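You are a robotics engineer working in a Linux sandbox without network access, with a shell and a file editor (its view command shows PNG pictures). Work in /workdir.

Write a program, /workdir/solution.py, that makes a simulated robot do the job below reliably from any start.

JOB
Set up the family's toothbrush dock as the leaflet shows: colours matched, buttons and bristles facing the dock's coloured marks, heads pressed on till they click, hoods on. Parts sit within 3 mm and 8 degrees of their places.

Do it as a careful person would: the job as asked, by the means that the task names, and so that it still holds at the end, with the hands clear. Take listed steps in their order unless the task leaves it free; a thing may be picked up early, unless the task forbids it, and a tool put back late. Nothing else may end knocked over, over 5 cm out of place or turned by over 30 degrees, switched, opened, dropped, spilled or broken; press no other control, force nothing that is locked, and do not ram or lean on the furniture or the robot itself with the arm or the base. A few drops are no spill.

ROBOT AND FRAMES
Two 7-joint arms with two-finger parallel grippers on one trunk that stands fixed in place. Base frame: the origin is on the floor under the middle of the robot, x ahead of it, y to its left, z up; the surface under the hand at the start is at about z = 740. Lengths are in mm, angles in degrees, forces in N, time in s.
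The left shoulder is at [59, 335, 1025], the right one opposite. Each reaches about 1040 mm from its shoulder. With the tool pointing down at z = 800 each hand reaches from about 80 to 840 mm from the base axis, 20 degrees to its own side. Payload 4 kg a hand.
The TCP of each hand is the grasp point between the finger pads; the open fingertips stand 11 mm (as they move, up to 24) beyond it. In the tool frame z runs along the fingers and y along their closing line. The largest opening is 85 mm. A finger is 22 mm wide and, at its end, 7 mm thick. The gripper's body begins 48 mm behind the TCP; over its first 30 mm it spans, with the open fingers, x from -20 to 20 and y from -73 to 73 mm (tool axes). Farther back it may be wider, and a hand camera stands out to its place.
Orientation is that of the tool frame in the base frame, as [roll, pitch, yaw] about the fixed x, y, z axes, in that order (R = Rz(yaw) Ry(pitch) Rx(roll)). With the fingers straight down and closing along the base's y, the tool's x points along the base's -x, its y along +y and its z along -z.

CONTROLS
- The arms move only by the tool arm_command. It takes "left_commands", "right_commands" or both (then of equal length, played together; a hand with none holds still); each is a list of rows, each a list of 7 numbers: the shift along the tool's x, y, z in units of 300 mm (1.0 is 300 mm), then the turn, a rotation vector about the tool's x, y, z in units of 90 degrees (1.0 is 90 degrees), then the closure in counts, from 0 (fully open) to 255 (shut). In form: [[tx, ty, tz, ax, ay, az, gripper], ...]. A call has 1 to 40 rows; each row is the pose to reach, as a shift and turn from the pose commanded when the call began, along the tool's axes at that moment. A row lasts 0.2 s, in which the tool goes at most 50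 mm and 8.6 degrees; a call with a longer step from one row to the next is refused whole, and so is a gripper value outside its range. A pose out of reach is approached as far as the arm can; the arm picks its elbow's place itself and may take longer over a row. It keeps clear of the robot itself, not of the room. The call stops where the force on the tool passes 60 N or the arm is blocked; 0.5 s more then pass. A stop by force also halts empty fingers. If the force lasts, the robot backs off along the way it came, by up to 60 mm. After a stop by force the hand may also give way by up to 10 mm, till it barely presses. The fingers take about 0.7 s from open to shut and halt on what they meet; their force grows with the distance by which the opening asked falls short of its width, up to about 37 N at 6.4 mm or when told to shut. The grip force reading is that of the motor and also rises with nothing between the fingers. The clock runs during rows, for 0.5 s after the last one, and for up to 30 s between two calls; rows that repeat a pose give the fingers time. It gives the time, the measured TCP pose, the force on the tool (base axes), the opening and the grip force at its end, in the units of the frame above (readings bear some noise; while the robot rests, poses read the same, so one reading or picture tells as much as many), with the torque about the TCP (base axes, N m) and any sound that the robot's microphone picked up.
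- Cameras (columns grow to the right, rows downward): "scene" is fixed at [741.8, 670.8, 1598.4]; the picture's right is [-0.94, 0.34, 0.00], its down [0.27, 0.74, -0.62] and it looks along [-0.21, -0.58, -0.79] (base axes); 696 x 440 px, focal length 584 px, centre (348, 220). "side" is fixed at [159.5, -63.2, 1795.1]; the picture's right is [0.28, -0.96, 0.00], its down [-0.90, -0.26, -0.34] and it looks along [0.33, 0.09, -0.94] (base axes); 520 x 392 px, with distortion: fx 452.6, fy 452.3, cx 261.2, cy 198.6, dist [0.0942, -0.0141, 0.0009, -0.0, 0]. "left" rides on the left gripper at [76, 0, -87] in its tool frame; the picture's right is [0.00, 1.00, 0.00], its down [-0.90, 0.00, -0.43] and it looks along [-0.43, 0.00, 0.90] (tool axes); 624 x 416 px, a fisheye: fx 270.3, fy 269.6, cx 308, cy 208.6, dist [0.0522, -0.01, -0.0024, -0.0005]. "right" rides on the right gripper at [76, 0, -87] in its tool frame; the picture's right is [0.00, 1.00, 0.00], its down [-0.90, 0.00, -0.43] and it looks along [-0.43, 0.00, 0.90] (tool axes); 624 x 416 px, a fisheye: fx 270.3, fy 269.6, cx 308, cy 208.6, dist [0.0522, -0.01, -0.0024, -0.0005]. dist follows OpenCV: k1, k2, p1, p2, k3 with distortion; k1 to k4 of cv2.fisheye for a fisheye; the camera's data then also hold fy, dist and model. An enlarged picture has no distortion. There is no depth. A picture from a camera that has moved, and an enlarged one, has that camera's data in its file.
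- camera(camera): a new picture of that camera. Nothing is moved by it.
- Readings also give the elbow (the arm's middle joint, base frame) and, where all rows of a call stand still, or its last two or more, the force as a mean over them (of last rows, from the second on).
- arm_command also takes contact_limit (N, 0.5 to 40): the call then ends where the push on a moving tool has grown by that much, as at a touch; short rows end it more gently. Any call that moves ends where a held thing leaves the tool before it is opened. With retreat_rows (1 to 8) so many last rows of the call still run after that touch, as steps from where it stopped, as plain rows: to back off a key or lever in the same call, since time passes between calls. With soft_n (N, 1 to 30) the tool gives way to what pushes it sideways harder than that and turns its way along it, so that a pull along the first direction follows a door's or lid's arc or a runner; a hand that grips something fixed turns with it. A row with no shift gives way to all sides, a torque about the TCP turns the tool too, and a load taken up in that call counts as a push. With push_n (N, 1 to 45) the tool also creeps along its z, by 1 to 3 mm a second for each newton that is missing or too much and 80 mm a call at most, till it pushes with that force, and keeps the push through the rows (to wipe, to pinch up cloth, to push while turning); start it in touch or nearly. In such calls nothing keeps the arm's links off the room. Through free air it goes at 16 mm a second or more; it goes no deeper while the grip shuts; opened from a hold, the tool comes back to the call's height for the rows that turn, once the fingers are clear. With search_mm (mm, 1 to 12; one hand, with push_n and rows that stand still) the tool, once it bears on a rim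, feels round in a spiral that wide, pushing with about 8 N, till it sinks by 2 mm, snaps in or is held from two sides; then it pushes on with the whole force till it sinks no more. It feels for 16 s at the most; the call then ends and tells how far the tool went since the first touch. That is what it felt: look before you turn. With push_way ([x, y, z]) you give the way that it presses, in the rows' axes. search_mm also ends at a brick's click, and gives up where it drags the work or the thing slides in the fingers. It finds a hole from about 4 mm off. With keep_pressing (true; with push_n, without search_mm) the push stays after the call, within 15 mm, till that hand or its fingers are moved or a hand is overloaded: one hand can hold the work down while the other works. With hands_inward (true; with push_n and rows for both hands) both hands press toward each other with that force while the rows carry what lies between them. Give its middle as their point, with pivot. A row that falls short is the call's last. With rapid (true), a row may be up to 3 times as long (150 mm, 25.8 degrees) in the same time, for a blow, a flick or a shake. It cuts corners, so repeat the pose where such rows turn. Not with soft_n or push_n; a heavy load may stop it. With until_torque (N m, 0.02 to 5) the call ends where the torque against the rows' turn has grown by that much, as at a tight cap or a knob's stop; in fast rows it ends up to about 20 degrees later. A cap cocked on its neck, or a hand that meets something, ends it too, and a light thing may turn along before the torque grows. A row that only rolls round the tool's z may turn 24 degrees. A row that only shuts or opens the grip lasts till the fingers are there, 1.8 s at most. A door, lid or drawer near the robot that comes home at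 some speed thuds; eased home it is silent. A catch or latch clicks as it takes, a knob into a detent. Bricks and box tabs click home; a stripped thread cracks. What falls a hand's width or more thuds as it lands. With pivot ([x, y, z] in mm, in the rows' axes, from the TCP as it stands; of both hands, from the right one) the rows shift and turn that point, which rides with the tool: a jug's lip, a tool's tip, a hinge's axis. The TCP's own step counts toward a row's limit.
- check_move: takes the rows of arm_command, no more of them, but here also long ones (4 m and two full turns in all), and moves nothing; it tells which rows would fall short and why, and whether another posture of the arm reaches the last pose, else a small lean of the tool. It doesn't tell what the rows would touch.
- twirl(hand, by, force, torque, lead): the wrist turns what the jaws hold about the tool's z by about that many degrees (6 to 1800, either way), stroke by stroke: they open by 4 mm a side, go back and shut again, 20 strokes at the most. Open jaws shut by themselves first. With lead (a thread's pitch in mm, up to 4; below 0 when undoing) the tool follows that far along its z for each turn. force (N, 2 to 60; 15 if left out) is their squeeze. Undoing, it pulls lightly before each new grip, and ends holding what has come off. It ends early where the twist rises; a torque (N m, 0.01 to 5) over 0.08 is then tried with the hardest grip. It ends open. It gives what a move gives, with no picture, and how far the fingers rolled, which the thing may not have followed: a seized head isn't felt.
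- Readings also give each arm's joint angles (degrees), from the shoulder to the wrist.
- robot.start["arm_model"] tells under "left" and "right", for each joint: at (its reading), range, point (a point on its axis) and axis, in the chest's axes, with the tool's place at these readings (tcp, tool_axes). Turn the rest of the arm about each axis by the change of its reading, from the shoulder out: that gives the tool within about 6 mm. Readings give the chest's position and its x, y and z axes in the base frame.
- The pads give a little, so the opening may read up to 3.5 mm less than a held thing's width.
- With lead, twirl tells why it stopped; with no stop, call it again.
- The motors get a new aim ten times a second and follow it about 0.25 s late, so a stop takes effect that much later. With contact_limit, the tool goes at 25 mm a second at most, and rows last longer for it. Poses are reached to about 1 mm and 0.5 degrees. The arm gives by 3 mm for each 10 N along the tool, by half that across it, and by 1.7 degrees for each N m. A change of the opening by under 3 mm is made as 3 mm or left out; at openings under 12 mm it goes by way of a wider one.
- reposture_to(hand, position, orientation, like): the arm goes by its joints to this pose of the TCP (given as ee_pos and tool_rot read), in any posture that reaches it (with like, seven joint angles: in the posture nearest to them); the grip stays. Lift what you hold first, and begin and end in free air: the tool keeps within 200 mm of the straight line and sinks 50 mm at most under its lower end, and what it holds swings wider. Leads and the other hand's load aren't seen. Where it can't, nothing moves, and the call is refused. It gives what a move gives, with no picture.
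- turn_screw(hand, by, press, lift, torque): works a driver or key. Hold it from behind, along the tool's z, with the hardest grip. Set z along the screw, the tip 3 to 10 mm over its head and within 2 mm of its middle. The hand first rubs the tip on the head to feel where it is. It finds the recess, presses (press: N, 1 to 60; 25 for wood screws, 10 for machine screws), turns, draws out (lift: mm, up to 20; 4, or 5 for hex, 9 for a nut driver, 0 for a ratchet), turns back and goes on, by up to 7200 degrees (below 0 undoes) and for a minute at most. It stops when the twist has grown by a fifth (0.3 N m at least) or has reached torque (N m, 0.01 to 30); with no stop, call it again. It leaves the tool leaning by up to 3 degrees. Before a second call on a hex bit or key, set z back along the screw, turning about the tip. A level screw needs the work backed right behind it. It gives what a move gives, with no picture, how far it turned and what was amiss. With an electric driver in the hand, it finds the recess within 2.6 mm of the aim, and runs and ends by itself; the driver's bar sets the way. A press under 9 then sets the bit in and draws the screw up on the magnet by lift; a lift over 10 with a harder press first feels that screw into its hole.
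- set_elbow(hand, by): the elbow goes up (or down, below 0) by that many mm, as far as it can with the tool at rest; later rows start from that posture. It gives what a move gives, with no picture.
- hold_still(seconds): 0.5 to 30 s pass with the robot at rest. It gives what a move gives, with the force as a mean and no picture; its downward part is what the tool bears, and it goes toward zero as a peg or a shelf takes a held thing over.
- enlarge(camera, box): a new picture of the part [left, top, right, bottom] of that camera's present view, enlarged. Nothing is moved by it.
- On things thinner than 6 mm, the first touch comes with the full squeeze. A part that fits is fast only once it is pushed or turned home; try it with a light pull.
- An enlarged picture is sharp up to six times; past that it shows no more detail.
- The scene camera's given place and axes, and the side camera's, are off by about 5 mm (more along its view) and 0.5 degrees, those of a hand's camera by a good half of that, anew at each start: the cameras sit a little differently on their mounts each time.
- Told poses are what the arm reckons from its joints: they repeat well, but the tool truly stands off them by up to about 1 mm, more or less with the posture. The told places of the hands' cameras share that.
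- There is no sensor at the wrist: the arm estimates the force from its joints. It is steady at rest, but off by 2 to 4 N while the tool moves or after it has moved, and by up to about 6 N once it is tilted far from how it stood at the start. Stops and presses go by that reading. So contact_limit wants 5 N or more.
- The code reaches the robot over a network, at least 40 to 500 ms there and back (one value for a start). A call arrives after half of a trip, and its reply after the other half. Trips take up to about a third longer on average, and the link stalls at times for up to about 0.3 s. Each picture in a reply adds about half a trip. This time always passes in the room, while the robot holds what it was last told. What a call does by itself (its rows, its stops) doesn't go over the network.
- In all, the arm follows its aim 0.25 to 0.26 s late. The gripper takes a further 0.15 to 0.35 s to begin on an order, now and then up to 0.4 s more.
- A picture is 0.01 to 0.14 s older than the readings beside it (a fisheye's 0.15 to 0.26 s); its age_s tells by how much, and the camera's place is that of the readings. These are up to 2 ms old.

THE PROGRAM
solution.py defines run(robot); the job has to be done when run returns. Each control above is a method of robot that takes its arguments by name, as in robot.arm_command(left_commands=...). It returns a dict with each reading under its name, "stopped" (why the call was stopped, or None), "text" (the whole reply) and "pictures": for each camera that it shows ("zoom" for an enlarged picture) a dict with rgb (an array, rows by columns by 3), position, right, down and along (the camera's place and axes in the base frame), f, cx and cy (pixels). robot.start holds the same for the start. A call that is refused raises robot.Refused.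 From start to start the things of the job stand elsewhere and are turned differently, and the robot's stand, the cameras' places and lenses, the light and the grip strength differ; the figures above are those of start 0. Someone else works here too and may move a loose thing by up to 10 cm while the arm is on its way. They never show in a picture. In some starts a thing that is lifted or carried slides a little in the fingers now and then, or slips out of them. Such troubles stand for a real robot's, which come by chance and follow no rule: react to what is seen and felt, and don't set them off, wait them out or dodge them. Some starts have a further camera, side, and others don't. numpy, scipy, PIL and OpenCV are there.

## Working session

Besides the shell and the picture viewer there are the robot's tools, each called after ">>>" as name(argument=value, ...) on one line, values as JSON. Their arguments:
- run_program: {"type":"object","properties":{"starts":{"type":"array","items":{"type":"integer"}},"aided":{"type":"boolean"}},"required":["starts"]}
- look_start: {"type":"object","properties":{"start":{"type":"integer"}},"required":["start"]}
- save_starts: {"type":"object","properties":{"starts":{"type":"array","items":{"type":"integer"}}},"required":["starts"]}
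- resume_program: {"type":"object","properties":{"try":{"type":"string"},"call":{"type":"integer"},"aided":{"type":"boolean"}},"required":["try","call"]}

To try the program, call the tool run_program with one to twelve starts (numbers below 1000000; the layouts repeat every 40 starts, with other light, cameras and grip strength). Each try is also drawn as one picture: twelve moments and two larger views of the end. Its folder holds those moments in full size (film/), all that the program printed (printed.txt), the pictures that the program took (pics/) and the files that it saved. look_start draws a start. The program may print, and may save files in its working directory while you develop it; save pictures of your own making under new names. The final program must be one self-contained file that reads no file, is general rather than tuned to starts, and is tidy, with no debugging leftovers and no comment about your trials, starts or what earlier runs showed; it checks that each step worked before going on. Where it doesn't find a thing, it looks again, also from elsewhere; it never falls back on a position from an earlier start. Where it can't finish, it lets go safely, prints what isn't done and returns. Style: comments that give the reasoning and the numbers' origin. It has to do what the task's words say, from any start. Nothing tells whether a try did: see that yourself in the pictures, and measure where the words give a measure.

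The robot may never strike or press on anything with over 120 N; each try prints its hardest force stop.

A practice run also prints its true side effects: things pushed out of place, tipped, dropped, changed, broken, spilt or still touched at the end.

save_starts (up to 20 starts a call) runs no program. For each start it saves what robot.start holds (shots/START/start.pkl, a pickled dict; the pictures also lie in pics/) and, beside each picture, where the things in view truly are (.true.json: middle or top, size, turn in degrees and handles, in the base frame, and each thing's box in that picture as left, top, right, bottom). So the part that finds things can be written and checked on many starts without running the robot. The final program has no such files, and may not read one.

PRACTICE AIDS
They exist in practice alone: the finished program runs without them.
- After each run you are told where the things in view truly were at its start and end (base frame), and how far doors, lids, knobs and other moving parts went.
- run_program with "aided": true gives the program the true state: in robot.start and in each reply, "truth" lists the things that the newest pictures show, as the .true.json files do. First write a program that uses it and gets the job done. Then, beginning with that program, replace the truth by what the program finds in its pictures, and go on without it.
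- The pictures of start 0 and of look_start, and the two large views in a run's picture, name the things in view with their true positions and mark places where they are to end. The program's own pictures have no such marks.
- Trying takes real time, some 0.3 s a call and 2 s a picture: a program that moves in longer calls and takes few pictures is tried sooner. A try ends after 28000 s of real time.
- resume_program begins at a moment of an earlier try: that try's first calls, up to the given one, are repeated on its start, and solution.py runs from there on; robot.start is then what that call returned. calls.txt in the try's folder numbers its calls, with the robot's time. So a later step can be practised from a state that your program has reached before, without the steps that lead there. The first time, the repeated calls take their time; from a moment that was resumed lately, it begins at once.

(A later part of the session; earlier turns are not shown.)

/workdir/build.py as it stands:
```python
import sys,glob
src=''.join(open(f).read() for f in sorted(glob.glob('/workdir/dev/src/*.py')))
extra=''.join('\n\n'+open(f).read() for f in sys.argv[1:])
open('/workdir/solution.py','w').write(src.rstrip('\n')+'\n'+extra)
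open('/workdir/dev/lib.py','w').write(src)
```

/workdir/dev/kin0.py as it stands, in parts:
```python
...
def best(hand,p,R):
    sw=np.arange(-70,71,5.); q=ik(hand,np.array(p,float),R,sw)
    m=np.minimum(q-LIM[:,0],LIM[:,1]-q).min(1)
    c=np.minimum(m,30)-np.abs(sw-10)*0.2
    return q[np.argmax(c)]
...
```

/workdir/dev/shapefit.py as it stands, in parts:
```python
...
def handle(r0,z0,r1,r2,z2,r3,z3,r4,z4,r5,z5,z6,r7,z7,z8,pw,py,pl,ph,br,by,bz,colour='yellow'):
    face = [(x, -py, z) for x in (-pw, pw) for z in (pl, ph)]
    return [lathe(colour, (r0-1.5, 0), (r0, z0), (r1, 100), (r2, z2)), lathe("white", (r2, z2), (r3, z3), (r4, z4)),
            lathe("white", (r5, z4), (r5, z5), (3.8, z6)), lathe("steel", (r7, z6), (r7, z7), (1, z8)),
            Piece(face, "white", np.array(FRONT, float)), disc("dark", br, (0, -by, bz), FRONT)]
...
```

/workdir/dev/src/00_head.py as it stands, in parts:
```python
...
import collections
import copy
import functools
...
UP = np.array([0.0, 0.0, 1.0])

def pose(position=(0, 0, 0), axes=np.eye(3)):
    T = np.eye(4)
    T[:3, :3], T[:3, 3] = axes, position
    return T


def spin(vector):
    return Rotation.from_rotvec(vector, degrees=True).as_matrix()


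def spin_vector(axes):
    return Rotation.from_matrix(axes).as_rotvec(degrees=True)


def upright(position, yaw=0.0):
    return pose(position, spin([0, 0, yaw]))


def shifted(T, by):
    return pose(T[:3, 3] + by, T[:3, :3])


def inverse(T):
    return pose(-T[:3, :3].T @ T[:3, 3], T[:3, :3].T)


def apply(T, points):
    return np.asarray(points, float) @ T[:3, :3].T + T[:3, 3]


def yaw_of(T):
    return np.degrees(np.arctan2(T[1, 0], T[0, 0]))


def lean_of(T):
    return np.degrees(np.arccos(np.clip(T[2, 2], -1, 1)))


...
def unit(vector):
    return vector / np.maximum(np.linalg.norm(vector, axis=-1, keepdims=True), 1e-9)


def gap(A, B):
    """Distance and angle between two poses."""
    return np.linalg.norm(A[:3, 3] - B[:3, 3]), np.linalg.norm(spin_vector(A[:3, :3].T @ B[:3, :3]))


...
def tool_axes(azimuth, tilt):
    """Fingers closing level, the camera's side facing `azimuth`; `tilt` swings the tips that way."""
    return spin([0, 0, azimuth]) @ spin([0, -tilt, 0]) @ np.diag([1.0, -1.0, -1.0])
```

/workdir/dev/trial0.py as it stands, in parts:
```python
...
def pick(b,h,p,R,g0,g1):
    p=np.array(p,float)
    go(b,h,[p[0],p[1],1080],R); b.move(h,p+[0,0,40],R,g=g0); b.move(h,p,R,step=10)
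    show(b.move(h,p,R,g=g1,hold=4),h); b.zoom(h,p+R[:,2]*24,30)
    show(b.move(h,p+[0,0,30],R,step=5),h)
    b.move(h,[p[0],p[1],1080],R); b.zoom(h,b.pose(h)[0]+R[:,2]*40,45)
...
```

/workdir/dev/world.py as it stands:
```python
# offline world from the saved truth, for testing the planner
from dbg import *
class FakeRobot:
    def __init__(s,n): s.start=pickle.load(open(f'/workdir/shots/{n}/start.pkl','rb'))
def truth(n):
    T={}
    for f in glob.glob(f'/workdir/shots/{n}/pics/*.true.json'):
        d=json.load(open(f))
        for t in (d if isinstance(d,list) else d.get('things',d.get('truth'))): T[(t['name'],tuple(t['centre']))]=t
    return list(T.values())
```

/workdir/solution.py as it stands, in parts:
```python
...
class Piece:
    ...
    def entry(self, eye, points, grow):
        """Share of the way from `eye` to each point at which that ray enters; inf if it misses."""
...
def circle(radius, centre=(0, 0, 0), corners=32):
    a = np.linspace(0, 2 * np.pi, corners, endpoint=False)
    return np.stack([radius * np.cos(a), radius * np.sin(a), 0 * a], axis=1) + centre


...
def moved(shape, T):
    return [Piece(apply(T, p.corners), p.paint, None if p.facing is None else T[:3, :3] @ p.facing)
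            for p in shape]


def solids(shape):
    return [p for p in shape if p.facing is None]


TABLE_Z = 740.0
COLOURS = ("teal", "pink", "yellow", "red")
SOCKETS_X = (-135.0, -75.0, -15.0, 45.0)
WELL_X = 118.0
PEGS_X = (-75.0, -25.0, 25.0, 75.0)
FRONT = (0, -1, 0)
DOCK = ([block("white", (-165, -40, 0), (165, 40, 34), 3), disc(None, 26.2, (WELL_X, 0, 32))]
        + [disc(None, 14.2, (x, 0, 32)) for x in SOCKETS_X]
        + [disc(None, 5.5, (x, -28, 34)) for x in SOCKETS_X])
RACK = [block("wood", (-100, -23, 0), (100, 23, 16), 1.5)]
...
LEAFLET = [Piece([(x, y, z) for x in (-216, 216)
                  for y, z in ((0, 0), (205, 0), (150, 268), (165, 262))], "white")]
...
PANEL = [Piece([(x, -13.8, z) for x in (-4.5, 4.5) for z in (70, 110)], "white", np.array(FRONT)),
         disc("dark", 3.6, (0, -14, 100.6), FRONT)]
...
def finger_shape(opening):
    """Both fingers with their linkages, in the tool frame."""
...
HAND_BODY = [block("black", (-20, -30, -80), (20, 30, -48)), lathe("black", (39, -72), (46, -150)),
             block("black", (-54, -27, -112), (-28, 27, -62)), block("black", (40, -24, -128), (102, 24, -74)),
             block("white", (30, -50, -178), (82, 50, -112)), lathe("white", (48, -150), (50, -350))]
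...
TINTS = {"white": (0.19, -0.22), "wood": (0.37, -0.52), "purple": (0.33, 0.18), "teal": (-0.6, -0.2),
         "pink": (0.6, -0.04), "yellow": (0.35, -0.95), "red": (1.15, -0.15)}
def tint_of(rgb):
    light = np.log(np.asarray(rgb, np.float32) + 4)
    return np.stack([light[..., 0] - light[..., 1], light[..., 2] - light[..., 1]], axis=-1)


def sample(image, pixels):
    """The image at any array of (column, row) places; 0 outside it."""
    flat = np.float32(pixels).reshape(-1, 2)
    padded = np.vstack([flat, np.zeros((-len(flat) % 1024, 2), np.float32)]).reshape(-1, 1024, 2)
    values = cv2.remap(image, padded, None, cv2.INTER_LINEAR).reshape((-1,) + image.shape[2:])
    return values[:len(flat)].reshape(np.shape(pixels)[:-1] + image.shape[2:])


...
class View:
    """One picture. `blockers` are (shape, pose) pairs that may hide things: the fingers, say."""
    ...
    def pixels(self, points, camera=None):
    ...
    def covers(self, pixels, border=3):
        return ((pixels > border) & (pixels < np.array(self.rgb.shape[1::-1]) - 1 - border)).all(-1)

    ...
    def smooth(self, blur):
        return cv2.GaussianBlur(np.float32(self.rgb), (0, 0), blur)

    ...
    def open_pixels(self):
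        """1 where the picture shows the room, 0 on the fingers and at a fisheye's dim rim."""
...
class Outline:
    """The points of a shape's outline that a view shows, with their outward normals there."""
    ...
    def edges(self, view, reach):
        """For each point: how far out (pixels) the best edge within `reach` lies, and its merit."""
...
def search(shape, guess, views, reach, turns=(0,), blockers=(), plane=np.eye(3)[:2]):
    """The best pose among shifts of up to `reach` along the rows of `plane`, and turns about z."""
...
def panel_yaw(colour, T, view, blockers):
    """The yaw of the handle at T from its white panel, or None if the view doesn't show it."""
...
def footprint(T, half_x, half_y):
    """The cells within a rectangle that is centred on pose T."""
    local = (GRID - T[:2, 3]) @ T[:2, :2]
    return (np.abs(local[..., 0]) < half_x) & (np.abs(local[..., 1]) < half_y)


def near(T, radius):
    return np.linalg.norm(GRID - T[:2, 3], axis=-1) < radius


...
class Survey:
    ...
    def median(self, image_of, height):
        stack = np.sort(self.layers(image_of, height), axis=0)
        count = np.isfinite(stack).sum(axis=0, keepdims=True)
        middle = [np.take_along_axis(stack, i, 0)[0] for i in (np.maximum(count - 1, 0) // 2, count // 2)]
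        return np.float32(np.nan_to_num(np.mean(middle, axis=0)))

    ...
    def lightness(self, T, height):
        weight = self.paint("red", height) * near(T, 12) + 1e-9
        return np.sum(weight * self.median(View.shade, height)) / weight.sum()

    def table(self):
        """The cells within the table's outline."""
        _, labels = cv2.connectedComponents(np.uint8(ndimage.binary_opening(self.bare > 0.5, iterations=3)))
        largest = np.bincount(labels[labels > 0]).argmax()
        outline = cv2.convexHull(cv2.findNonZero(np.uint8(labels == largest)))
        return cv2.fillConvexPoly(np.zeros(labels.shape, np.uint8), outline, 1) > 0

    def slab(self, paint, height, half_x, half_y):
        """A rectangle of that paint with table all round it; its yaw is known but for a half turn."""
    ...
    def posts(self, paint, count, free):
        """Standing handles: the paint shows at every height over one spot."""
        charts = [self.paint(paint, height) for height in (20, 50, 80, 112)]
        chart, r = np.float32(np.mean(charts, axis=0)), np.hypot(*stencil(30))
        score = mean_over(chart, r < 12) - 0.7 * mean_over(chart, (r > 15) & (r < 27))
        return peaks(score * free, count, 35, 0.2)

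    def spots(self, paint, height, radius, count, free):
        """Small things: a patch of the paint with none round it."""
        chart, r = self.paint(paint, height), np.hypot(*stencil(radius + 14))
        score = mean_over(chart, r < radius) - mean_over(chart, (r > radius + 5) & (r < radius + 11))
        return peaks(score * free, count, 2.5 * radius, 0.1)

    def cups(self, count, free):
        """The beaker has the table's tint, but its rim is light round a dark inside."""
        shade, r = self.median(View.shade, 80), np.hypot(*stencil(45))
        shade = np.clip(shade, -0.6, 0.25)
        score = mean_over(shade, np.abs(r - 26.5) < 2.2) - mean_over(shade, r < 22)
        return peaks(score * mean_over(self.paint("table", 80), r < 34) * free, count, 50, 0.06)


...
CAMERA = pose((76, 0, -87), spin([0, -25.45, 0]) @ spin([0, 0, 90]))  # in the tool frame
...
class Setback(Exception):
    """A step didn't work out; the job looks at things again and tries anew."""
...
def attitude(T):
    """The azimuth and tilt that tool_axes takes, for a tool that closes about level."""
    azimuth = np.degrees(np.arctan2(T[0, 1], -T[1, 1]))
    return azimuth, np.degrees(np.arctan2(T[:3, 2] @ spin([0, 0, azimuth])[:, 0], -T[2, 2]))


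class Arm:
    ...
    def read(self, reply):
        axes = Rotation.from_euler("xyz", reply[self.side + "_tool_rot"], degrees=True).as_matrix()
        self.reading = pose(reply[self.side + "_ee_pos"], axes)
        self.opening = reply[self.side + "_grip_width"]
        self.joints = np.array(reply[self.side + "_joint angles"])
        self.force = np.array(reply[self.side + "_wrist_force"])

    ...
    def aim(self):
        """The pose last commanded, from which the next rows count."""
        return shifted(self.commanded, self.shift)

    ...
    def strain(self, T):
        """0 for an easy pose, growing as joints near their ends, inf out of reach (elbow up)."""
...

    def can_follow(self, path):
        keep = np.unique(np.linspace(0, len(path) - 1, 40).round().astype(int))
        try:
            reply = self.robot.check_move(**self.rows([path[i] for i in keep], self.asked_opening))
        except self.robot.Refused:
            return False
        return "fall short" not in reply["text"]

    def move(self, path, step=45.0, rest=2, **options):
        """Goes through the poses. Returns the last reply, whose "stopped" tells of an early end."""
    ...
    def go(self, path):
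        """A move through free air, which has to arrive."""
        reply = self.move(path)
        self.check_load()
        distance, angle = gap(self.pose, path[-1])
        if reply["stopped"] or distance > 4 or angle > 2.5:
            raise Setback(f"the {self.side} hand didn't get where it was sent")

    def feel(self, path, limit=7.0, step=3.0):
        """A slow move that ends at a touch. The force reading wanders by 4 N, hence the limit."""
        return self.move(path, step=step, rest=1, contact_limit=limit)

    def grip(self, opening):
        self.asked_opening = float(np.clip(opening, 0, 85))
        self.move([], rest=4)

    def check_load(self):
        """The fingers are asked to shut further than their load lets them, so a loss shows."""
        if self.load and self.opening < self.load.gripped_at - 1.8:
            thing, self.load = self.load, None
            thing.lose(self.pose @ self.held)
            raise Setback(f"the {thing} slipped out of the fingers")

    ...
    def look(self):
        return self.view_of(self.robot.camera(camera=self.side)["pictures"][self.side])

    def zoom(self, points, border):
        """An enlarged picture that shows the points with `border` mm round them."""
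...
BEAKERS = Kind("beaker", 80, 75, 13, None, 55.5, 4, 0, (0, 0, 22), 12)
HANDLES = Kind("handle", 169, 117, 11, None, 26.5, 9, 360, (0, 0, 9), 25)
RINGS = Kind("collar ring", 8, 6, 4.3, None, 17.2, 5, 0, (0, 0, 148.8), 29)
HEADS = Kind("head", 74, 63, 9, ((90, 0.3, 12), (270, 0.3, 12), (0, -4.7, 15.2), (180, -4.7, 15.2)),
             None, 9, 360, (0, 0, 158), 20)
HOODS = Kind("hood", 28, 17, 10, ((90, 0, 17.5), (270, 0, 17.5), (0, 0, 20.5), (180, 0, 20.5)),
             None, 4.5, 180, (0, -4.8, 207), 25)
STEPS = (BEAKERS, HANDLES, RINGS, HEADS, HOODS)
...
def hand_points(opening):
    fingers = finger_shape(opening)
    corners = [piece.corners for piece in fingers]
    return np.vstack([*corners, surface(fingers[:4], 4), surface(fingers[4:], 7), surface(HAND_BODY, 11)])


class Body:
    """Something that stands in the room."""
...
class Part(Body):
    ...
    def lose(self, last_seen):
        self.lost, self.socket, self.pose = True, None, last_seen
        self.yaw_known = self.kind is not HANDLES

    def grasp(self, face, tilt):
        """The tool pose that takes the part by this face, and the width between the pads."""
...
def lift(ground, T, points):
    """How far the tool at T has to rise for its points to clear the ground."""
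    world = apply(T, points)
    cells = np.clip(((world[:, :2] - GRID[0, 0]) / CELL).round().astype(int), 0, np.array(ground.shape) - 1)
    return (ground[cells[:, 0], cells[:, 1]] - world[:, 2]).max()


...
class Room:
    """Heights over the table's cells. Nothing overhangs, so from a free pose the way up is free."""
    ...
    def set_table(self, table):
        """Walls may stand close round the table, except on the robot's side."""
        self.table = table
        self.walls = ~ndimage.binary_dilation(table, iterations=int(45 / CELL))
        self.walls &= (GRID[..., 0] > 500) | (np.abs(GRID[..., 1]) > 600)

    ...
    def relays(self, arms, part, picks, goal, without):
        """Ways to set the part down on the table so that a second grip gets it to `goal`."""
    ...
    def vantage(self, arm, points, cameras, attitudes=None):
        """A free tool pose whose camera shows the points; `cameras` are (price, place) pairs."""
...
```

```bash
cd /workdir && (python3 /tmp/pl.py 2 3 4 5 7 8 9 10 & python3 /tmp/pl.py 11 12 14 15 16 17 18 19; wait) | grep -v '^ *\['
cat > dev/src/60_job.py <<'E'
# ---------------------------------------------------------------------------------------------
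# The job
# ---------------------------------------------------------------------------------------------

# (x, y, z, tilt) of the left hand for the survey; together with the right's they cover the table.
SURVEY_POSES = ((450, 390, 1060, 10), (420, 110, 1060, 10), (640, 110, 1090, 28), (640, 390, 1090, 28))
ON_TABLE = (3, 3, 0.6, 0.1, 0.1, 8)  # the spread of a standing thing's pose
SEEN = 0.55  # the least support at which a fit counts as having found its thing


def grid_of(*lines):
    return [np.array(point, float) for point in itertools.product(*lines)]


def on_axis(T, *heights):
    return apply(T, np.outer(heights, UP))


class Job:
    def __init__(self, robot):
        self.robot = robot
        self.arms = [Arm(robot, "right"), Arm(robot, "left")]
        self.room = Room()
        self.parts = []
        self.dock = self.rack = self.leaflet = None
        self.colours = {}  # socket x: colour

    # ----- moving ------------------------------------------------------------------------------

    def route(self, arm, end, start=None, margin=22, without=()):
        points = hand_points(round(max(arm.opening, arm.asked_opening)))
        if arm.load:
            points = np.vstack([points, apply(arm.held, arm.load.points)])
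        return self.room.route(arm, arm.aim if start is None else start, end, points, margin,
                               [arm.load, *without])

    def travel(self, arm, end, margin=22, without=()):
        for other in self.arms:
            if other is not arm and gap(other.pose, other.park)[0] > 10:
                other.go(self.route(other, other.park))
        arm.go(self.route(arm, end, margin=margin, without=without))

    def look_from(self, arms, points, cameras, attitudes=None):
        """Brings the camera that can do it best to one of the (price, place) pairs."""
        found = [(self.room.vantage(arm, points, cameras, attitudes), arm) for arm in arms]
        found = [(best[0] + (gap(arm.pose, arm.park)[0] < 10), best[1], arm) for best, arm in found if best]
        if not found:
            raise Setback("no place to look from")
        _, T, arm = min(found, key=lambda entry: entry[0])
        self.travel(arm, T)
        return arm

    def blockers(self, T, without):
        return [(body.shape, body.pose) for body in self.room.bodies
                if body not in without and gap(body.pose, T)[0] < 260 and not getattr(body, "lost", False)]

    # ----- finding -----------------------------------------------------------------------------

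    def survey(self):
        views = []
        for arm in self.arms:
            mine = []
            for x, y, z, tilt in SURVEY_POSES:
                self.travel(arm, pose((x, y * arm.sign, z), tool_axes(0, tilt)))
                mine.append(arm.look())
            # Most of what lies ahead of the robot is bare table.
            middle = np.array(grid_of(range(380, 700, 10), range(-400, 400, 10), [TABLE_Z]))
            arm.eye.table_tint = np.median(np.vstack([
                tint_of(sample(view.smooth(1), at)[sample(view.open_pixels(), at) > 0.99])
                for view, at in ((view, view.pixels(middle)) for view in mine)]), axis=0)
            views += mine
        return views

    def calibrate(self, arm):
        """Finds how the camera really sits, from the dock seen with the hand turned several ways."""
        middle = apply(self.dock.pose, [(-50, 0, 34), (50, 0, 34)])
        cameras = [(np.linalg.norm(step) / 120, middle.mean(axis=0) + step) for step in
                   grid_of(range(-300, 101, 50), range(-250, 251, 50), (290, 340))]
        views = []
        for azimuths, tilts in (((-90, -75, -60), (0, 15)), ((-15, 0, 15), (40, 50)),
                                ((60, 75, 90), (0, 15)), ((135, 150, -135, -150), (-10, 0, 10))):
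            attitudes = list(itertools.product(arm.sign * np.array(azimuths), tilts))
            with contextlib.suppress(Setback):
                self.look_from([arm], middle, cameras, attitudes)
                views.append(arm.zoom(apply(self.dock.pose, [(-165, 0, 34), (165, 0, 34)]), 15))
        fits = []
        for half_turn in 0, 180:
            guess = self.dock.pose @ upright((0, 0, 0), half_turn)
            fits.append(fit(DOCK, search(DOCK, guess, views, 10, (-2, 0, 2)), views, ON_TABLE, reach=6))
        guess = max(fits, key=lambda result: result.support).pose
        result = fit(DOCK, upright((*guess[:2, 3], TABLE_Z), yaw_of(guess)), views, (5, 5, 0.4, 0.1, 0.1, 3),
                     eye=arm.eye, reach=6)
        if len(views) < 2 or result.support < SEEN:
            raise Setback("the dock isn't where the survey put it")
        self.dock.pose = upright((*result.pose[:2, 3], TABLE_Z), yaw_of(result.pose))
        return views

    def read_marks(self, views):
        """Gives each socket the colour of the dot before it."""
        tints = []
        for x in SOCKETS_X:
            dot = apply(self.dock.pose, circle(3, (x, -28, 34), 8))
            tints.append(np.median([tint_of(sample(view.smooth(1), at)) - view.eye.table_tint for view in views
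                                    for at in view.pixels(dot) if view.covers(at)], axis=0))
        order = min(itertools.permutations(COLOURS),
                    key=lambda names: np.linalg.norm(np.array(tints) - [TINTS[n] for n in names], axis=1).sum())
        self.colours = dict(zip(SOCKETS_X, order))

    def take_stock(self):
        views = self.survey()
        survey = Survey(views)
        dock, leaflet = survey.slab("white", 34, 165, 40), survey.leaflet()
        if dock is None:
            raise Setback("no dock in sight")
        self.dock, self.leaflet = Body(DOCK, dock), Body(LEAFLET, leaflet)
        self.room.set_table(survey.table())
        self.room.bodies = [self.dock, self.leaflet]
        self.list_parts(survey)
        self.read_marks([view for arm in self.arms[::-1] for view in self.calibrate(arm)])
        self.list_parts(Survey(views))

    def list_parts(self, survey):
        rack = survey.slab("wood", 16, 100, 23)
        self.rack = Body(RACK, rack)
        free = self.room.table & ~footprint(self.dock.pose, 168, 43) & ~footprint(rack, 103, 26)
        free &= ~footprint(self.leaflet.pose @ pose((0, 100, 0)), 216, 105)
        parts = [Part(HEADS, None, rack @ pose((x, 0, 16))) for x in PEGS_X]
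        for kind in HANDLES, RINGS:
            for names in ("teal",), ("yellow",), ("red", "pink"):
                found = survey.posts(names[0], len(names), free) if kind is HANDLES \
                    else survey.spots(names[0], 6, 9, len(names), free)
                found.sort(key=lambda T: survey.lightness(T, 40 if kind is HANDLES else 6))
                parts += [Part(kind, name, T) for name, T in zip(names, found)]
            for part in parts:
                free &= ~near(part.pose, 20)
        parts += [Part(HOODS, None, T) for T in survey.spots("purple", 16, 11, 4, free)]
        parts += [Part(BEAKERS, None, T) for T in survey.cups(1, free)]
        self.parts = parts
        self.room.bodies = [self.dock, self.leaflet, self.rack, *parts]

    def measure(self, part, views, reach):
        """Fits a loose part to the views and stores its pose. Returns how far it was off."""
        kind, blockers = part.kind, self.blockers(part.pose, [part, self.rack])
        turns = [0]
        if reach > 5 and kind.faces:
            turns = np.arange(0, 180, 10) if kind is HOODS else (-20, -10, 0, 10, 20, 160, 170, 180, 190, 200)
        guess = search(part.shape, part.pose, views[-1:], reach, turns, blockers)
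        results = [fit(part.shape, guess @ upright((0, 0, 0), turn), views, ON_TABLE, blockers)
                   for turn in ((0, 90) if len(turns) > 1 and kind is HOODS else (0,))]
        result = max(results, key=lambda result: result.support)
        if result.support < SEEN:
            part.lose(part.pose)
            raise Setback(f"the {part} isn't where it was")
        found = upright(result.pose[:3, 3], yaw_of(result.pose if kind.faces else part.pose))
        off, part.pose = gap(found, part.pose), found
        return off

    def read_button(self, handle):
        """Looks at the handle from one side after another till its panel is seen nearly face on."""
        points = on_axis(handle.pose, 40, 169)
        side = 180.0 if handle.socket is None else yaw_of(handle.pose) - 90  # most face the robot
        for _ in range(5):
            cameras = [((turn / 30) ** 2 + abs(out - 150) / 60, points[1] + spin([0, 0, side + turn]) @ (out, 0, up))
                       for turn, out, up in grid_of((-50, -25, 0, 25, 50), (110, 150, 190), (150, 200))]
            arm = self.look_from(self.arms, points, cameras)
            view = arm.zoom(on_axis(handle.pose, 0, 169), 25)
            self.measure(handle, [view], 16)
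            blockers = self.blockers(handle.pose, [handle])
            turn = panel_yaw(handle.colour, handle.pose, view, blockers)
            if turn is None:
                side += 120
                continue
            result = fit(handle.shape + PANEL, handle.pose @ upright((0, 0, 0), turn), [view], ON_TABLE, blockers)
            handle.pose = upright(result.pose[:3, 3], yaw_of(result.pose))
            side = yaw_of(handle.pose) - 90
            if unit((view.pose[:3, 3] - points[1]) * (1, 1, 0)) @ handle.pose[:3, :3] @ FRONT > 0.55:
                handle.yaw_known = True
                return
        raise Setback(f"the button of the {handle} wasn't seen")

    # ----- taking and placing ------------------------------------------------------------------

    def peek(self, arm, T, points, side):
        """A pose near T, turned like it, in which the fingers and their load don't hide the points."""
        hand = hand_points(round(max(arm.opening, arm.asked_opening)))
        screens = [(finger_shape(max(arm.opening, arm.asked_opening)) + HAND_BODY[:1], np.eye(4))]
        if arm.load:
            hand = np.vstack([hand, apply(arm.held, arm.load.points)])
            screens.append((arm.load.shape, arm.held))
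        ground, frame, found = self.room.ground(10, [arm.load]), spin([0, 0, attitude(T)[0]]), []
        for back, aside, up in grid_of(range(-15, 91, 15), (0, 20), (0, 20)):
            P = shifted(T, frame @ (-back, side * aside, up))
            P = shifted(P, max(lift(ground, P, hand), 0) * UP)
            local = apply(inverse(P), points)
            hidden = np.any([piece.entry(apply(inverse(S), CAMERA[:3, 3]), apply(inverse(S), local), 2.5) < 1
                             for shape, S in screens for piece in solids(shape)], axis=0)
            price = 10 * hidden.mean() + gap(P, T)[0] / 60 + 0.3 * arm.strain(P) - abs(side) * aside / 30
            found.append((price, P))
        return min(found, key=lambda entry: entry[0])[1]

    def take(self, plan):
        """Picks the part up. Returns False, with nothing touched, if it stands other than planned."""
        arm, part = plan.arm, plan.part
        tool, width = part.grasp(plan.face, plan.tilt)
        top = part.points[part.points[:, 2] > part.kind.height - 75]
        arm.asked_opening = min(width + plan.spare, 85)
        self.travel(arm, self.peek(arm, shifted(tool, 45 * UP), apply(part.pose, top), 0))
        views = [arm.zoom(apply(part.pose, top), 16)]
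        shift, turn = self.measure(part, views, 14)
        if part.kind is HANDLES and shift > 5:
            part.yaw_known = False
        if shift > 5 or turn > 7:
            return False
        tool, width = part.grasp(plan.face, plan.tilt)
        clear = max(lift(self.room.ground(4), tool, hand_points(round(width / 2))), 25)
        arm.go(self.route(arm, shifted(tool, clear * UP), margin=4) + [shifted(tool, clear * UP)])
        for _ in range(3):
            if arm.feel([tool], step=5)["stopped"] and gap(arm.pose, tool)[0] > 2.5:
                raise Setback(f"the fingers met something on their way to the {part}")
            self.measure(part, views + [arm.zoom(apply(part.pose, top), 8)], 4)
            tool, width = part.grasp(plan.face, plan.tilt)
            if gap(arm.pose, tool)[0] < 1.6:
                break
        held = inverse(arm.pose) @ part.pose
        arm.grip(width - part.kind.squeeze)
        if abs(arm.opening - width) > 2.2:
            arm.grip(width + plan.spare)
            raise Setback(f"the fingers didn't close on the {part} as they should")
        # Closing draws the part to the middle and squares its faces to the pads.
        point = apply(held, (0, plan.face[1], part.kind.grip_z))
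        ideal = inverse(tool) @ part.pose
        held = pose(point * (1, 0, 1), ideal[:3, :3] if part.kind.faces else held[:3, :3]) \
            @ pose((0, -plan.face[1], -part.kind.grip_z))
        arm.load, arm.held, part.gripped_at, part.socket = part, held, arm.opening, None
        arm.move([shifted(arm.aim, (part.kind.entry + 5) * UP)], step=10, rest=0)
        arm.check_load()
        return True

    def measure_load(self, arm):
        """Where the load sits in the fingers now; it may have slid since the last look."""
        part = arm.load
        view = arm.zoom(apply(arm.pose @ arm.held, part.points), 7)
        tool = view.told @ inverse(CAMERA)
        guess = tool @ arm.held
        frame = pose(on_axis(guess, part.kind.grip_z)[0], tool_axes(attitude(tool)[0], 0))
        result = fit(part.shape, guess, [view], (1, 0.8, 0.3, 0.4, 0.7, 1), frame=frame)
        arm.held = inverse(tool) @ result.pose
        return result.support

    def stack(self, x):
        return [part for part in self.parts if part.socket == x]

    def seat_of(self, kind, x):
        return self.dock.pose @ pose(np.add(kind.seat, (x, 0, 0)))

    def measure_seat(self, arm, x, goal):
        """Looks at what takes the load. Returns `goal` as moved by what is seen there."""
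        part, stack = arm.load, self.stack(x)
        above = shifted(goal, (part.kind.entry + 12) * UP) @ inverse(arm.held)
        if not stack:
            self.travel(arm, shifted(above, 15 * UP), without=[self.dock])
            view = arm.zoom(apply(self.dock.pose, (x, 0, 34)), 85)
            blockers = self.blockers(goal, [part, self.dock]) + [(part.shape, arm.pose @ arm.held)]
            guess = search(DOCK, self.dock.pose, [view], 8, blockers=blockers)
            frame = guess @ pose((x, 0, 34))
            result = fit(DOCK, guess, [view], (3, 3, 0.6, 0.1, 0.1, 1), blockers, frame=frame)
            if result.support < SEEN:
                raise Setback("the dock isn't where it was")
            was, self.dock.pose = self.dock.pose, upright(result.pose[:3, 3], yaw_of(result.pose))
            return shifted(self.dock.pose @ inverse(was) @ goal,
                           apply(result.pose, (x, 0, 34)) - apply(self.dock.pose, (x, 0, 34)))
        top = max(stack, key=lambda below: below.pose[2, 3])
        base = upright(min(stack, key=lambda below: below.pose[2, 3]).pose[:3, 3], yaw_of(top.pose))
        shape = [piece for below in stack for piece in moved(below.shape, inverse(base) @ below.pose)]
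        points = np.vstack([apply(below.pose, below.points) for below in stack])
        points = points[points[:, 2] > points[:, 2].max() - 45]
        views = []
        for side in 1, -1:
            self.travel(arm, self.peek(arm, above, points, side), margin=9 if views else 22)
            views.append(arm.zoom(points, 10))
            views[-1].blockers.append((part.shape, arm.pose @ arm.held))
        blockers = self.blockers(base, [part, *stack])
        guess = search(shape, base, views, 7, blockers=blockers)
        result = fit(shape, guess, views, (1.2, 1.2, 0.8, 0.6, 0.6, 3), blockers)
        if result.support < 0.4:
            raise Setback("the dock isn't where it was")
        found = result.pose @ inverse(base) @ goal
        mouth = on_axis(found, part.kind.entry)[0]
        turned = yaw_of(found) + yaw_of(top.pose) - yaw_of(self.dock.pose) if part.kind is HOODS else yaw_of(goal)
        return upright(mouth - part.kind.entry * UP, turned)

    def put(self, arm, x, goal):
        """Sets the load into its seat at socket x and lets go."""
        part, kind = arm.load, arm.load.kind
        for attempt in range(6):
            seat = self.measure_seat(arm, x, goal)
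            self.measure_load(arm)
            tool = seat @ inverse(arm.held)
            above = shifted(tool, (kind.entry + 6) * UP)
            self.travel(arm, shifted(above, 8 * UP), margin=4)
            arm.go([above])
            arm.feel([above, shifted(tool, -2 * UP)])
            arm.check_load()
            if kind is HEADS and arm.pose[2, 3] - tool[2, 3] < kind.entry - 9:
                if self.press(arm, tool):
                    break
            elif arm.pose[2, 3] - tool[2, 3] < 3:
                break
            arm.go([shifted(arm.aim, (above[2, 3] + 5 - arm.aim[2, 3]) * UP)])
        else:
            raise Setback(f"the {part} won't go on")
        self.let_go(arm, seat)
        part.socket = x

    def press(self, arm, tool):
        """Pushes a head down till it clicks."""
        # The arm gives twice as much along the tool as across it; this way the force stays plumb.
        way = -UP + tool[:3, 2] * (tool[:3, 2] @ -UP)
        way /= -way[2]
        for limit in 22, 40:
            reply = arm.feel([shifted(arm.aim, 45 * way)], limit, step=2.5)
            if reply.get("heard"):
                return True
        return False

    def let_go(self, arm, T):
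        part, arm.load = arm.load, None
        part.pose = T
        arm.grip(part.gripped_at + 10)
        rise = lift(self.room.ground(6), arm.aim, hand_points(round(arm.opening / 2)))
        arm.move([shifted(arm.aim, np.clip(rise, 25, 70) * UP)], step=12)

    def set_down(self, arm, spot):
        """Stands the load on the table."""
        self.travel(arm, shifted(spot, 30 * UP) @ inverse(arm.held))
        self.measure_load(arm)
        tool = spot @ inverse(arm.held)
        arm.go([shifted(tool, 10 * UP)])
        arm.feel([shifted(tool, -3 * UP)], step=2)
        arm.check_load()
        self.let_go(arm, spot)

    def feasible(self, plans):
        """The first of the plans that the arm itself finds in reach all along."""
        for plan in plans[:12]:
            arm, part = plan.arm, plan.part
            tool, width = part.grasp(plan.face, plan.tilt)
            held = inverse(tool) @ part.pose
            hand = hand_points(round(width + plan.spare))
            with contextlib.suppress(Setback):
                path = self.room.route(arm, arm.aim, tool, hand)[::2] + [tool] + self.room.route(
                    arm, tool, plan.goal @ inverse(held), np.vstack([hand, apply(held, part.points)]), without=[part])
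                if arm.can_follow(path):
                    return plan
        return None

    def fill(self, kind, x):
        """One go at getting a part of this kind into its place at socket x."""
        colour = self.colours[x] if kind in (HANDLES, RINGS) else None
        parts = [part for part in self.parts
                 if part.kind is kind and part.colour == colour and part.socket is None and not part.lost]
        if not parts:
            raise Setback(f"no {kind.name} in sight")
        if not parts[0].yaw_known:
            self.read_button(parts[0])
        goal, stack = self.seat_of(kind, x), self.stack(x)
        picks = {part: self.room.picks(self.arms, part) for part in parts}
        plans = sorted((plan for part in parts for plan in self.room.plans(part, picks[part], goal, kind.period, stack)),
                       key=lambda plan: plan.cost)
        plan = self.feasible([plan for plan in plans if plan.cost < 9])
        if plan:
            if self.take(plan):
                self.put(plan.arm, x, plan.goal)
            return
        part = min(parts, key=lambda part: min([pick[0] for pick in picks[part]], default=np.inf))
        plan = self.feasible(self.room.relays(self.arms, part, picks[part], goal, stack))
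        if not plan:
            raise Setback(f"no way to bring the {part} to the dock")
        if self.take(plan):
            self.set_down(plan.arm, plan.goal)

    def work(self):
        self.take_stock()
        for kind in STEPS:
            # The far end first: a hand that leans in from the robot's side then passes over less.
            sockets = [WELL_X] if kind is BEAKERS else sorted(SOCKETS_X, key=lambda x: -min(
                np.linalg.norm(self.seat_of(kind, x)[:2, 3] - arm.shoulder[:2]) for arm in self.arms))
            for x in sockets:
                for _ in range(8):
                    if any(part.kind is kind for part in self.stack(x)):
                        break
                    self.fill(kind, x)
        for arm in self.arms:
            arm.go(self.route(arm, arm.park))


def run(robot):
    Job(robot).work()
E
sed -i 's/^import copy/import contextlib\nimport copy/' dev/src/00_head.py
cat > dev/debug.py <<'E'
# ======== debug hooks (dev builds only) ========
import pickle, time, traceback, os
np.set_printoptions(precision=2, suppress=True, linewidth=220)
_LOG = open('log.txt', 'w'); _N = [0]; _T0 = time.time(); _JOB = [None]; _CALLS = [0]; _TRUTH = [None]
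def log(*a): print(*a, file=_LOG, flush=True)
def _s(T): return '(%.1f %.1f %.1f yaw %.1f lean %.1f)' % (*T[:3, 3], yaw_of(T), lean_of(T))
def _t(T): return '(%.1f %.1f %.1f az %.0f t %.0f)' % (*T[:3, 3], *attitude(T))
def _draw(view, shape, T, blockers, label):
    l = Outline(shape, T, view, blockers, count=150); k = 400 / max(view.rgb.shape[:2])
    im = np.zeros((400, 400, 3), np.uint8); r = cv2.resize(view.rgb, None, fx=k, fy=k, interpolation=cv2.INTER_AREA); im[:r.shape[0], :r.shape[1]] = r[:400, :400]
    if len(l.points):
        w = max(0.5 * l.scale, 2.5); m, q = l.edges(view, w)
        for p, mm, qq in zip(l.pixels, m, q):
            cv2.circle(im, tuple(np.int32(np.round(((p + .5) * k - .5) * 16))), 12, (0, 255, 0) if qq > 0.4 and abs(mm) < 0.6 * w else (255, 0, 0), -1, cv2.LINE_AA, 4)
    cv2.putText(im, label, (3, 13), 0, 0.45, (255, 255, 0), 1, cv2.LINE_AA)
    return im
_fit = fit
def fit(shape, guess, views, spread, blockers=(), **k):
    r = _fit(shape, guess, views, spread, blockers, **k); _N[0] += 1
    who = [f.name for f in traceback.extract_stack() if not f.name.startswith('<')][-2]
    log(f'    fit{_N[0]} {who} {_s(guess)} -> {_s(r.pose)} s={r.support:.2f}' + (f' mount {k["eye"].mount[:3,3]} {spin_vector(k["eye"].mount[:3,:3])}' if k.get('eye') else ''))
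    for i, v in enumerate(views[-2:]):
        cv2.imwrite(f'f{_N[0]:03d}_{i}.jpg', _draw(v, shape, r.pose, blockers, f'{_N[0]} {who} {r.support:.2f}')[..., ::-1], [1, 88])
    pickle.dump(dict(who=who, shape=[(p.corners, p.paint, p.facing) for p in shape], guess=guess, pose=r.pose, spread=spread, k={a: b for a, b in k.items() if a != 'eye'},
                     blockers=[([(p.corners, p.paint, p.facing) for p in s], T) for s, T in blockers],
                     views=[dict(n=v.n, told=v.told, mount=v.eye.mount, tint=v.eye.table_tint, blockers=[([(p.corners, p.paint, p.facing) for p in s], T) for s, T in v.blockers]) for v in views]), _PK); _PK.flush()
    return r
_PK = open('fits.pkl', 'wb')
_vi = View.__init__
def _vinit(self, picture, *a, **k):
    _vi(self, picture, *a, **k); self.n = tuple(picture['position']) + (picture['f'], picture['cx'], picture['cy'])
View.__init__ = _vinit
def _wrap(cls, name, before=None, after=None):
    f = getattr(cls, name)
    def g(self, *a, **k):
        if before: log(before(self, *a, **k))
        r = f(self, *a, **k)
        if after:
            t = after(self, r, *a, **k)
            if t: log(t)
        return r
    setattr(cls, name, g)
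def _after_move(s, r, path, **k):
    who = [f.name for f in traceback.extract_stack() if f.name not in ('g', 'go', 'feel', 'travel', '_after_move')][-1]
    e = (s.pose[:3, 3] - path[-1][:3, 3]) if len(path) else ''
    return f'      #{_CALLS[0]} {s.side[0]} {who} {_t(s.pose)} e{e} w{s.opening} F{s.force} J{s.joints.round().astype(int)}' + (f' STOP {r["stopped"][:60]}' if r['stopped'] else '') + (f' HEARD {r["heard"]}' if r.get('heard') else '')
_wrap(Arm, 'move', after=_after_move)
_wrap(Arm, 'can_follow', after=lambda s, r, *a: None if r else f'   check failed {s.side}: {_LAST[0]["text"][:200]}')
_wrap(Job, 'fill', before=lambda s, k, x: f'FILL {k.name} {x} call {_CALLS[0]} real {time.time()-_T0:.0f}')
_wrap(Job, 'take', before=lambda s, p: f'  TAKE {p.part} {_s(p.part.pose)} {p.arm.side} face {p.face} tilt {p.tilt} spare {p.spare} cost {p.cost:.1f} goal {_s(p.goal)}')
_wrap(Job, 'put', before=lambda s, a, x, g: f'  PUT call {_CALLS[0]}')
_wrap(Job, 'measure_seat', after=lambda s, r, *a: f'   seat {_s(r)}')
_wrap(Job, 'list_parts', after=lambda s, r, *a: 'PARTS ' + '; '.join(f'{p} {p.pose[:2,3]}' for p in s.parts) + f' dock {_s(s.dock.pose)}')
_si = Setback.__init__
def _sinit(self, *a): _si(self, *a); log('!! SETBACK', *a, 'call', _CALLS[0])
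Setback.__init__ = _sinit
_LAST = [None]
class _Proxy:
    def __init__(s, r): s._r = r; s.start = r.start; s.Refused = r.Refused
    def __getattr__(s, n):
        def call(**k):
            _CALLS[0] += 1
            try: r = getattr(s._r, n)(**k)
            except Exception as e: log('!! REFUSED', n, e); _LAST[0] = dict(text=str(e)); raise
            _LAST[0] = r
            return r
        return call
_run = run
def run(robot):
    try: _run(_Proxy(robot))
    except Exception: log(traceback.format_exc()); print(traceback.format_exc()[-600:])
    log('END calls', _CALLS[0], 'real', round(time.time() - _T0))
E
python3 build.py dev/debug.py && python3 -m pyflakes solution.py 2>/dev/null | head; python3 -c "import ast;ast.parse(open('/workdir/solution.py').read())"
```

```text
2 [631. -14.] -83 | r20:0 | l20:0 l10:1 l20:0 l20:0 | l20:0 l20:0 l20:0 l10:0 | r10:1 r10:0 r30b:2 r38b:3 | l20:0 r20:0 l20:1 r20:2 5
3 [643. -19.] -90 | r20:0 | l20:0 l20:0 r20:1 l20:0 | l20:0 l20:0 r10:0 l10:0 | r20:0 r20:1 r10:0 r38b:2 | l20:0 l20:0 r10:1 l30:2 5
4 [607. 118.] -89 | l20:0 | l20:0 l20:0 l20:0 l20:0 | r30:1 l10:0 l10:0 l10:0 | l20:0 l20:0 l20:2 r46b:5 | l20:0 l10:0 l30:0 r62:5 5
5 [668. 136.] 10 | l20:0 | l20:0 l20:0 l20:0 l20:0 | l20:0 l10:0 l20:0 l10:0 | l20b:1 l20b:1 r30b:1 r20:0 | l20:0 l20:0 l10:0 r20:0 5
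7 [794. -66.] -106 | r20:0 | l38:1 l38:1 r30:0 r30:0 | l38:1 l38:1 l38:1 r30:1 | r54b:7 [9>0] r46b:5 r46b:3 | l38:1 l38:1 r46:4 r38:4 8
8 [624. -47.] -91 | r20:0 | l10:1 l10:0 l20:0 l20:1 | l10:0 l-15:1 l10:0 r10:0 | l30:1 r10:1 r30b:2 r10:1 | l20:0 r20:0 l20:0 r10:1 5
9 [676. -58.] 90 | r20:0 | l20:1 l30:1 l20:3 [999>0] | r20:0 l20:1 r10:0 r20:0 | r38b:3 r30b:2 r30b:2 r20b:2 | r30:0 l30:1 r10:2 r10:3 9
10 [678. 203.] 38 | l30:0 | l20:0 l20:0 l20:0 l20:0 | l10:0 l10:0 l20:0 l20:0 | l20:1 l10:0 l20b:1 r20b:1 | l20:0 l20:1 l10:0 r20:0 5
11 [742.   7.] 95 | r30:1 | [999>0] l30:2 l30:1 [999>0] | l30:1 l30:1 l20:0 r20:0 | [999>0] [9>0] [999>0] r-15:9 | r30:1 r30:1 l30:0 r20:1 26
12 [635. -98.] -81 | r30:0 | l20:0 l30:0 l10:1 r30:0 | l10:0 l10:0 r10:0 r10:0 | r10:0 r10:1 r10:1 r10:1 | l20:0 l20:0 l30:0 r20:0 5
14 [647. -23.] 18 | r30:0 | l20:0 l20:0 l10:1 l20:0 | r20:1 r10:0 l10:0 r10:0 | r20b:1 r20b:1 r0:1 r0:1 | r30:0 r10:0 r20:0 r-15:4 5
15 [639. 136.] -94 | r20:0 | l20:0 l20:0 l20:0 l20:0 | l10:0 r30:1 l10:0 l10:0 | l20:0 l20:0 l20:1 l54b:6 | l20:0 l20:0 l20:0 l10:2 5
16 [540. 102.] -89 | l20:0 | l20:0 l20:0 l10:0 l20:0 | l10:0 r10:0 r20:0 l10:0 | r20:0 l20:0 l10:0 l20:1 | r20:0 r20:0 l10:1 r30:4 6
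17 [523. 147.] 31 | l20:0 | l20:0 l20:0 l10:0 l20:0 | l10:0 l10:0 l10:0 l10:0 | l10:0 l10:0 r0:1 r0:1 | l20:0 l20:0 r20:0 l20:0 5
18 [704.  45.] 92 | r30:0 | l30:1 l20:3 l20:4 l20:0 | l20:1 l20:0 l30:1 l20:0 | r38b:5 r-30:5 r30b:4 r-30:6 | r30:0 r30:0 r20:0 l20:0 4
19 [805.  35.] -176 | r20:0 | l46:4 [9>0] l38:2 l30:0 | l46:7 l38:3 l38:1 l30:2 | r62b:7 r54b:4 r46b:3 r38b:2 | l54:7 r54:3 l38:3 l62:7 7
```

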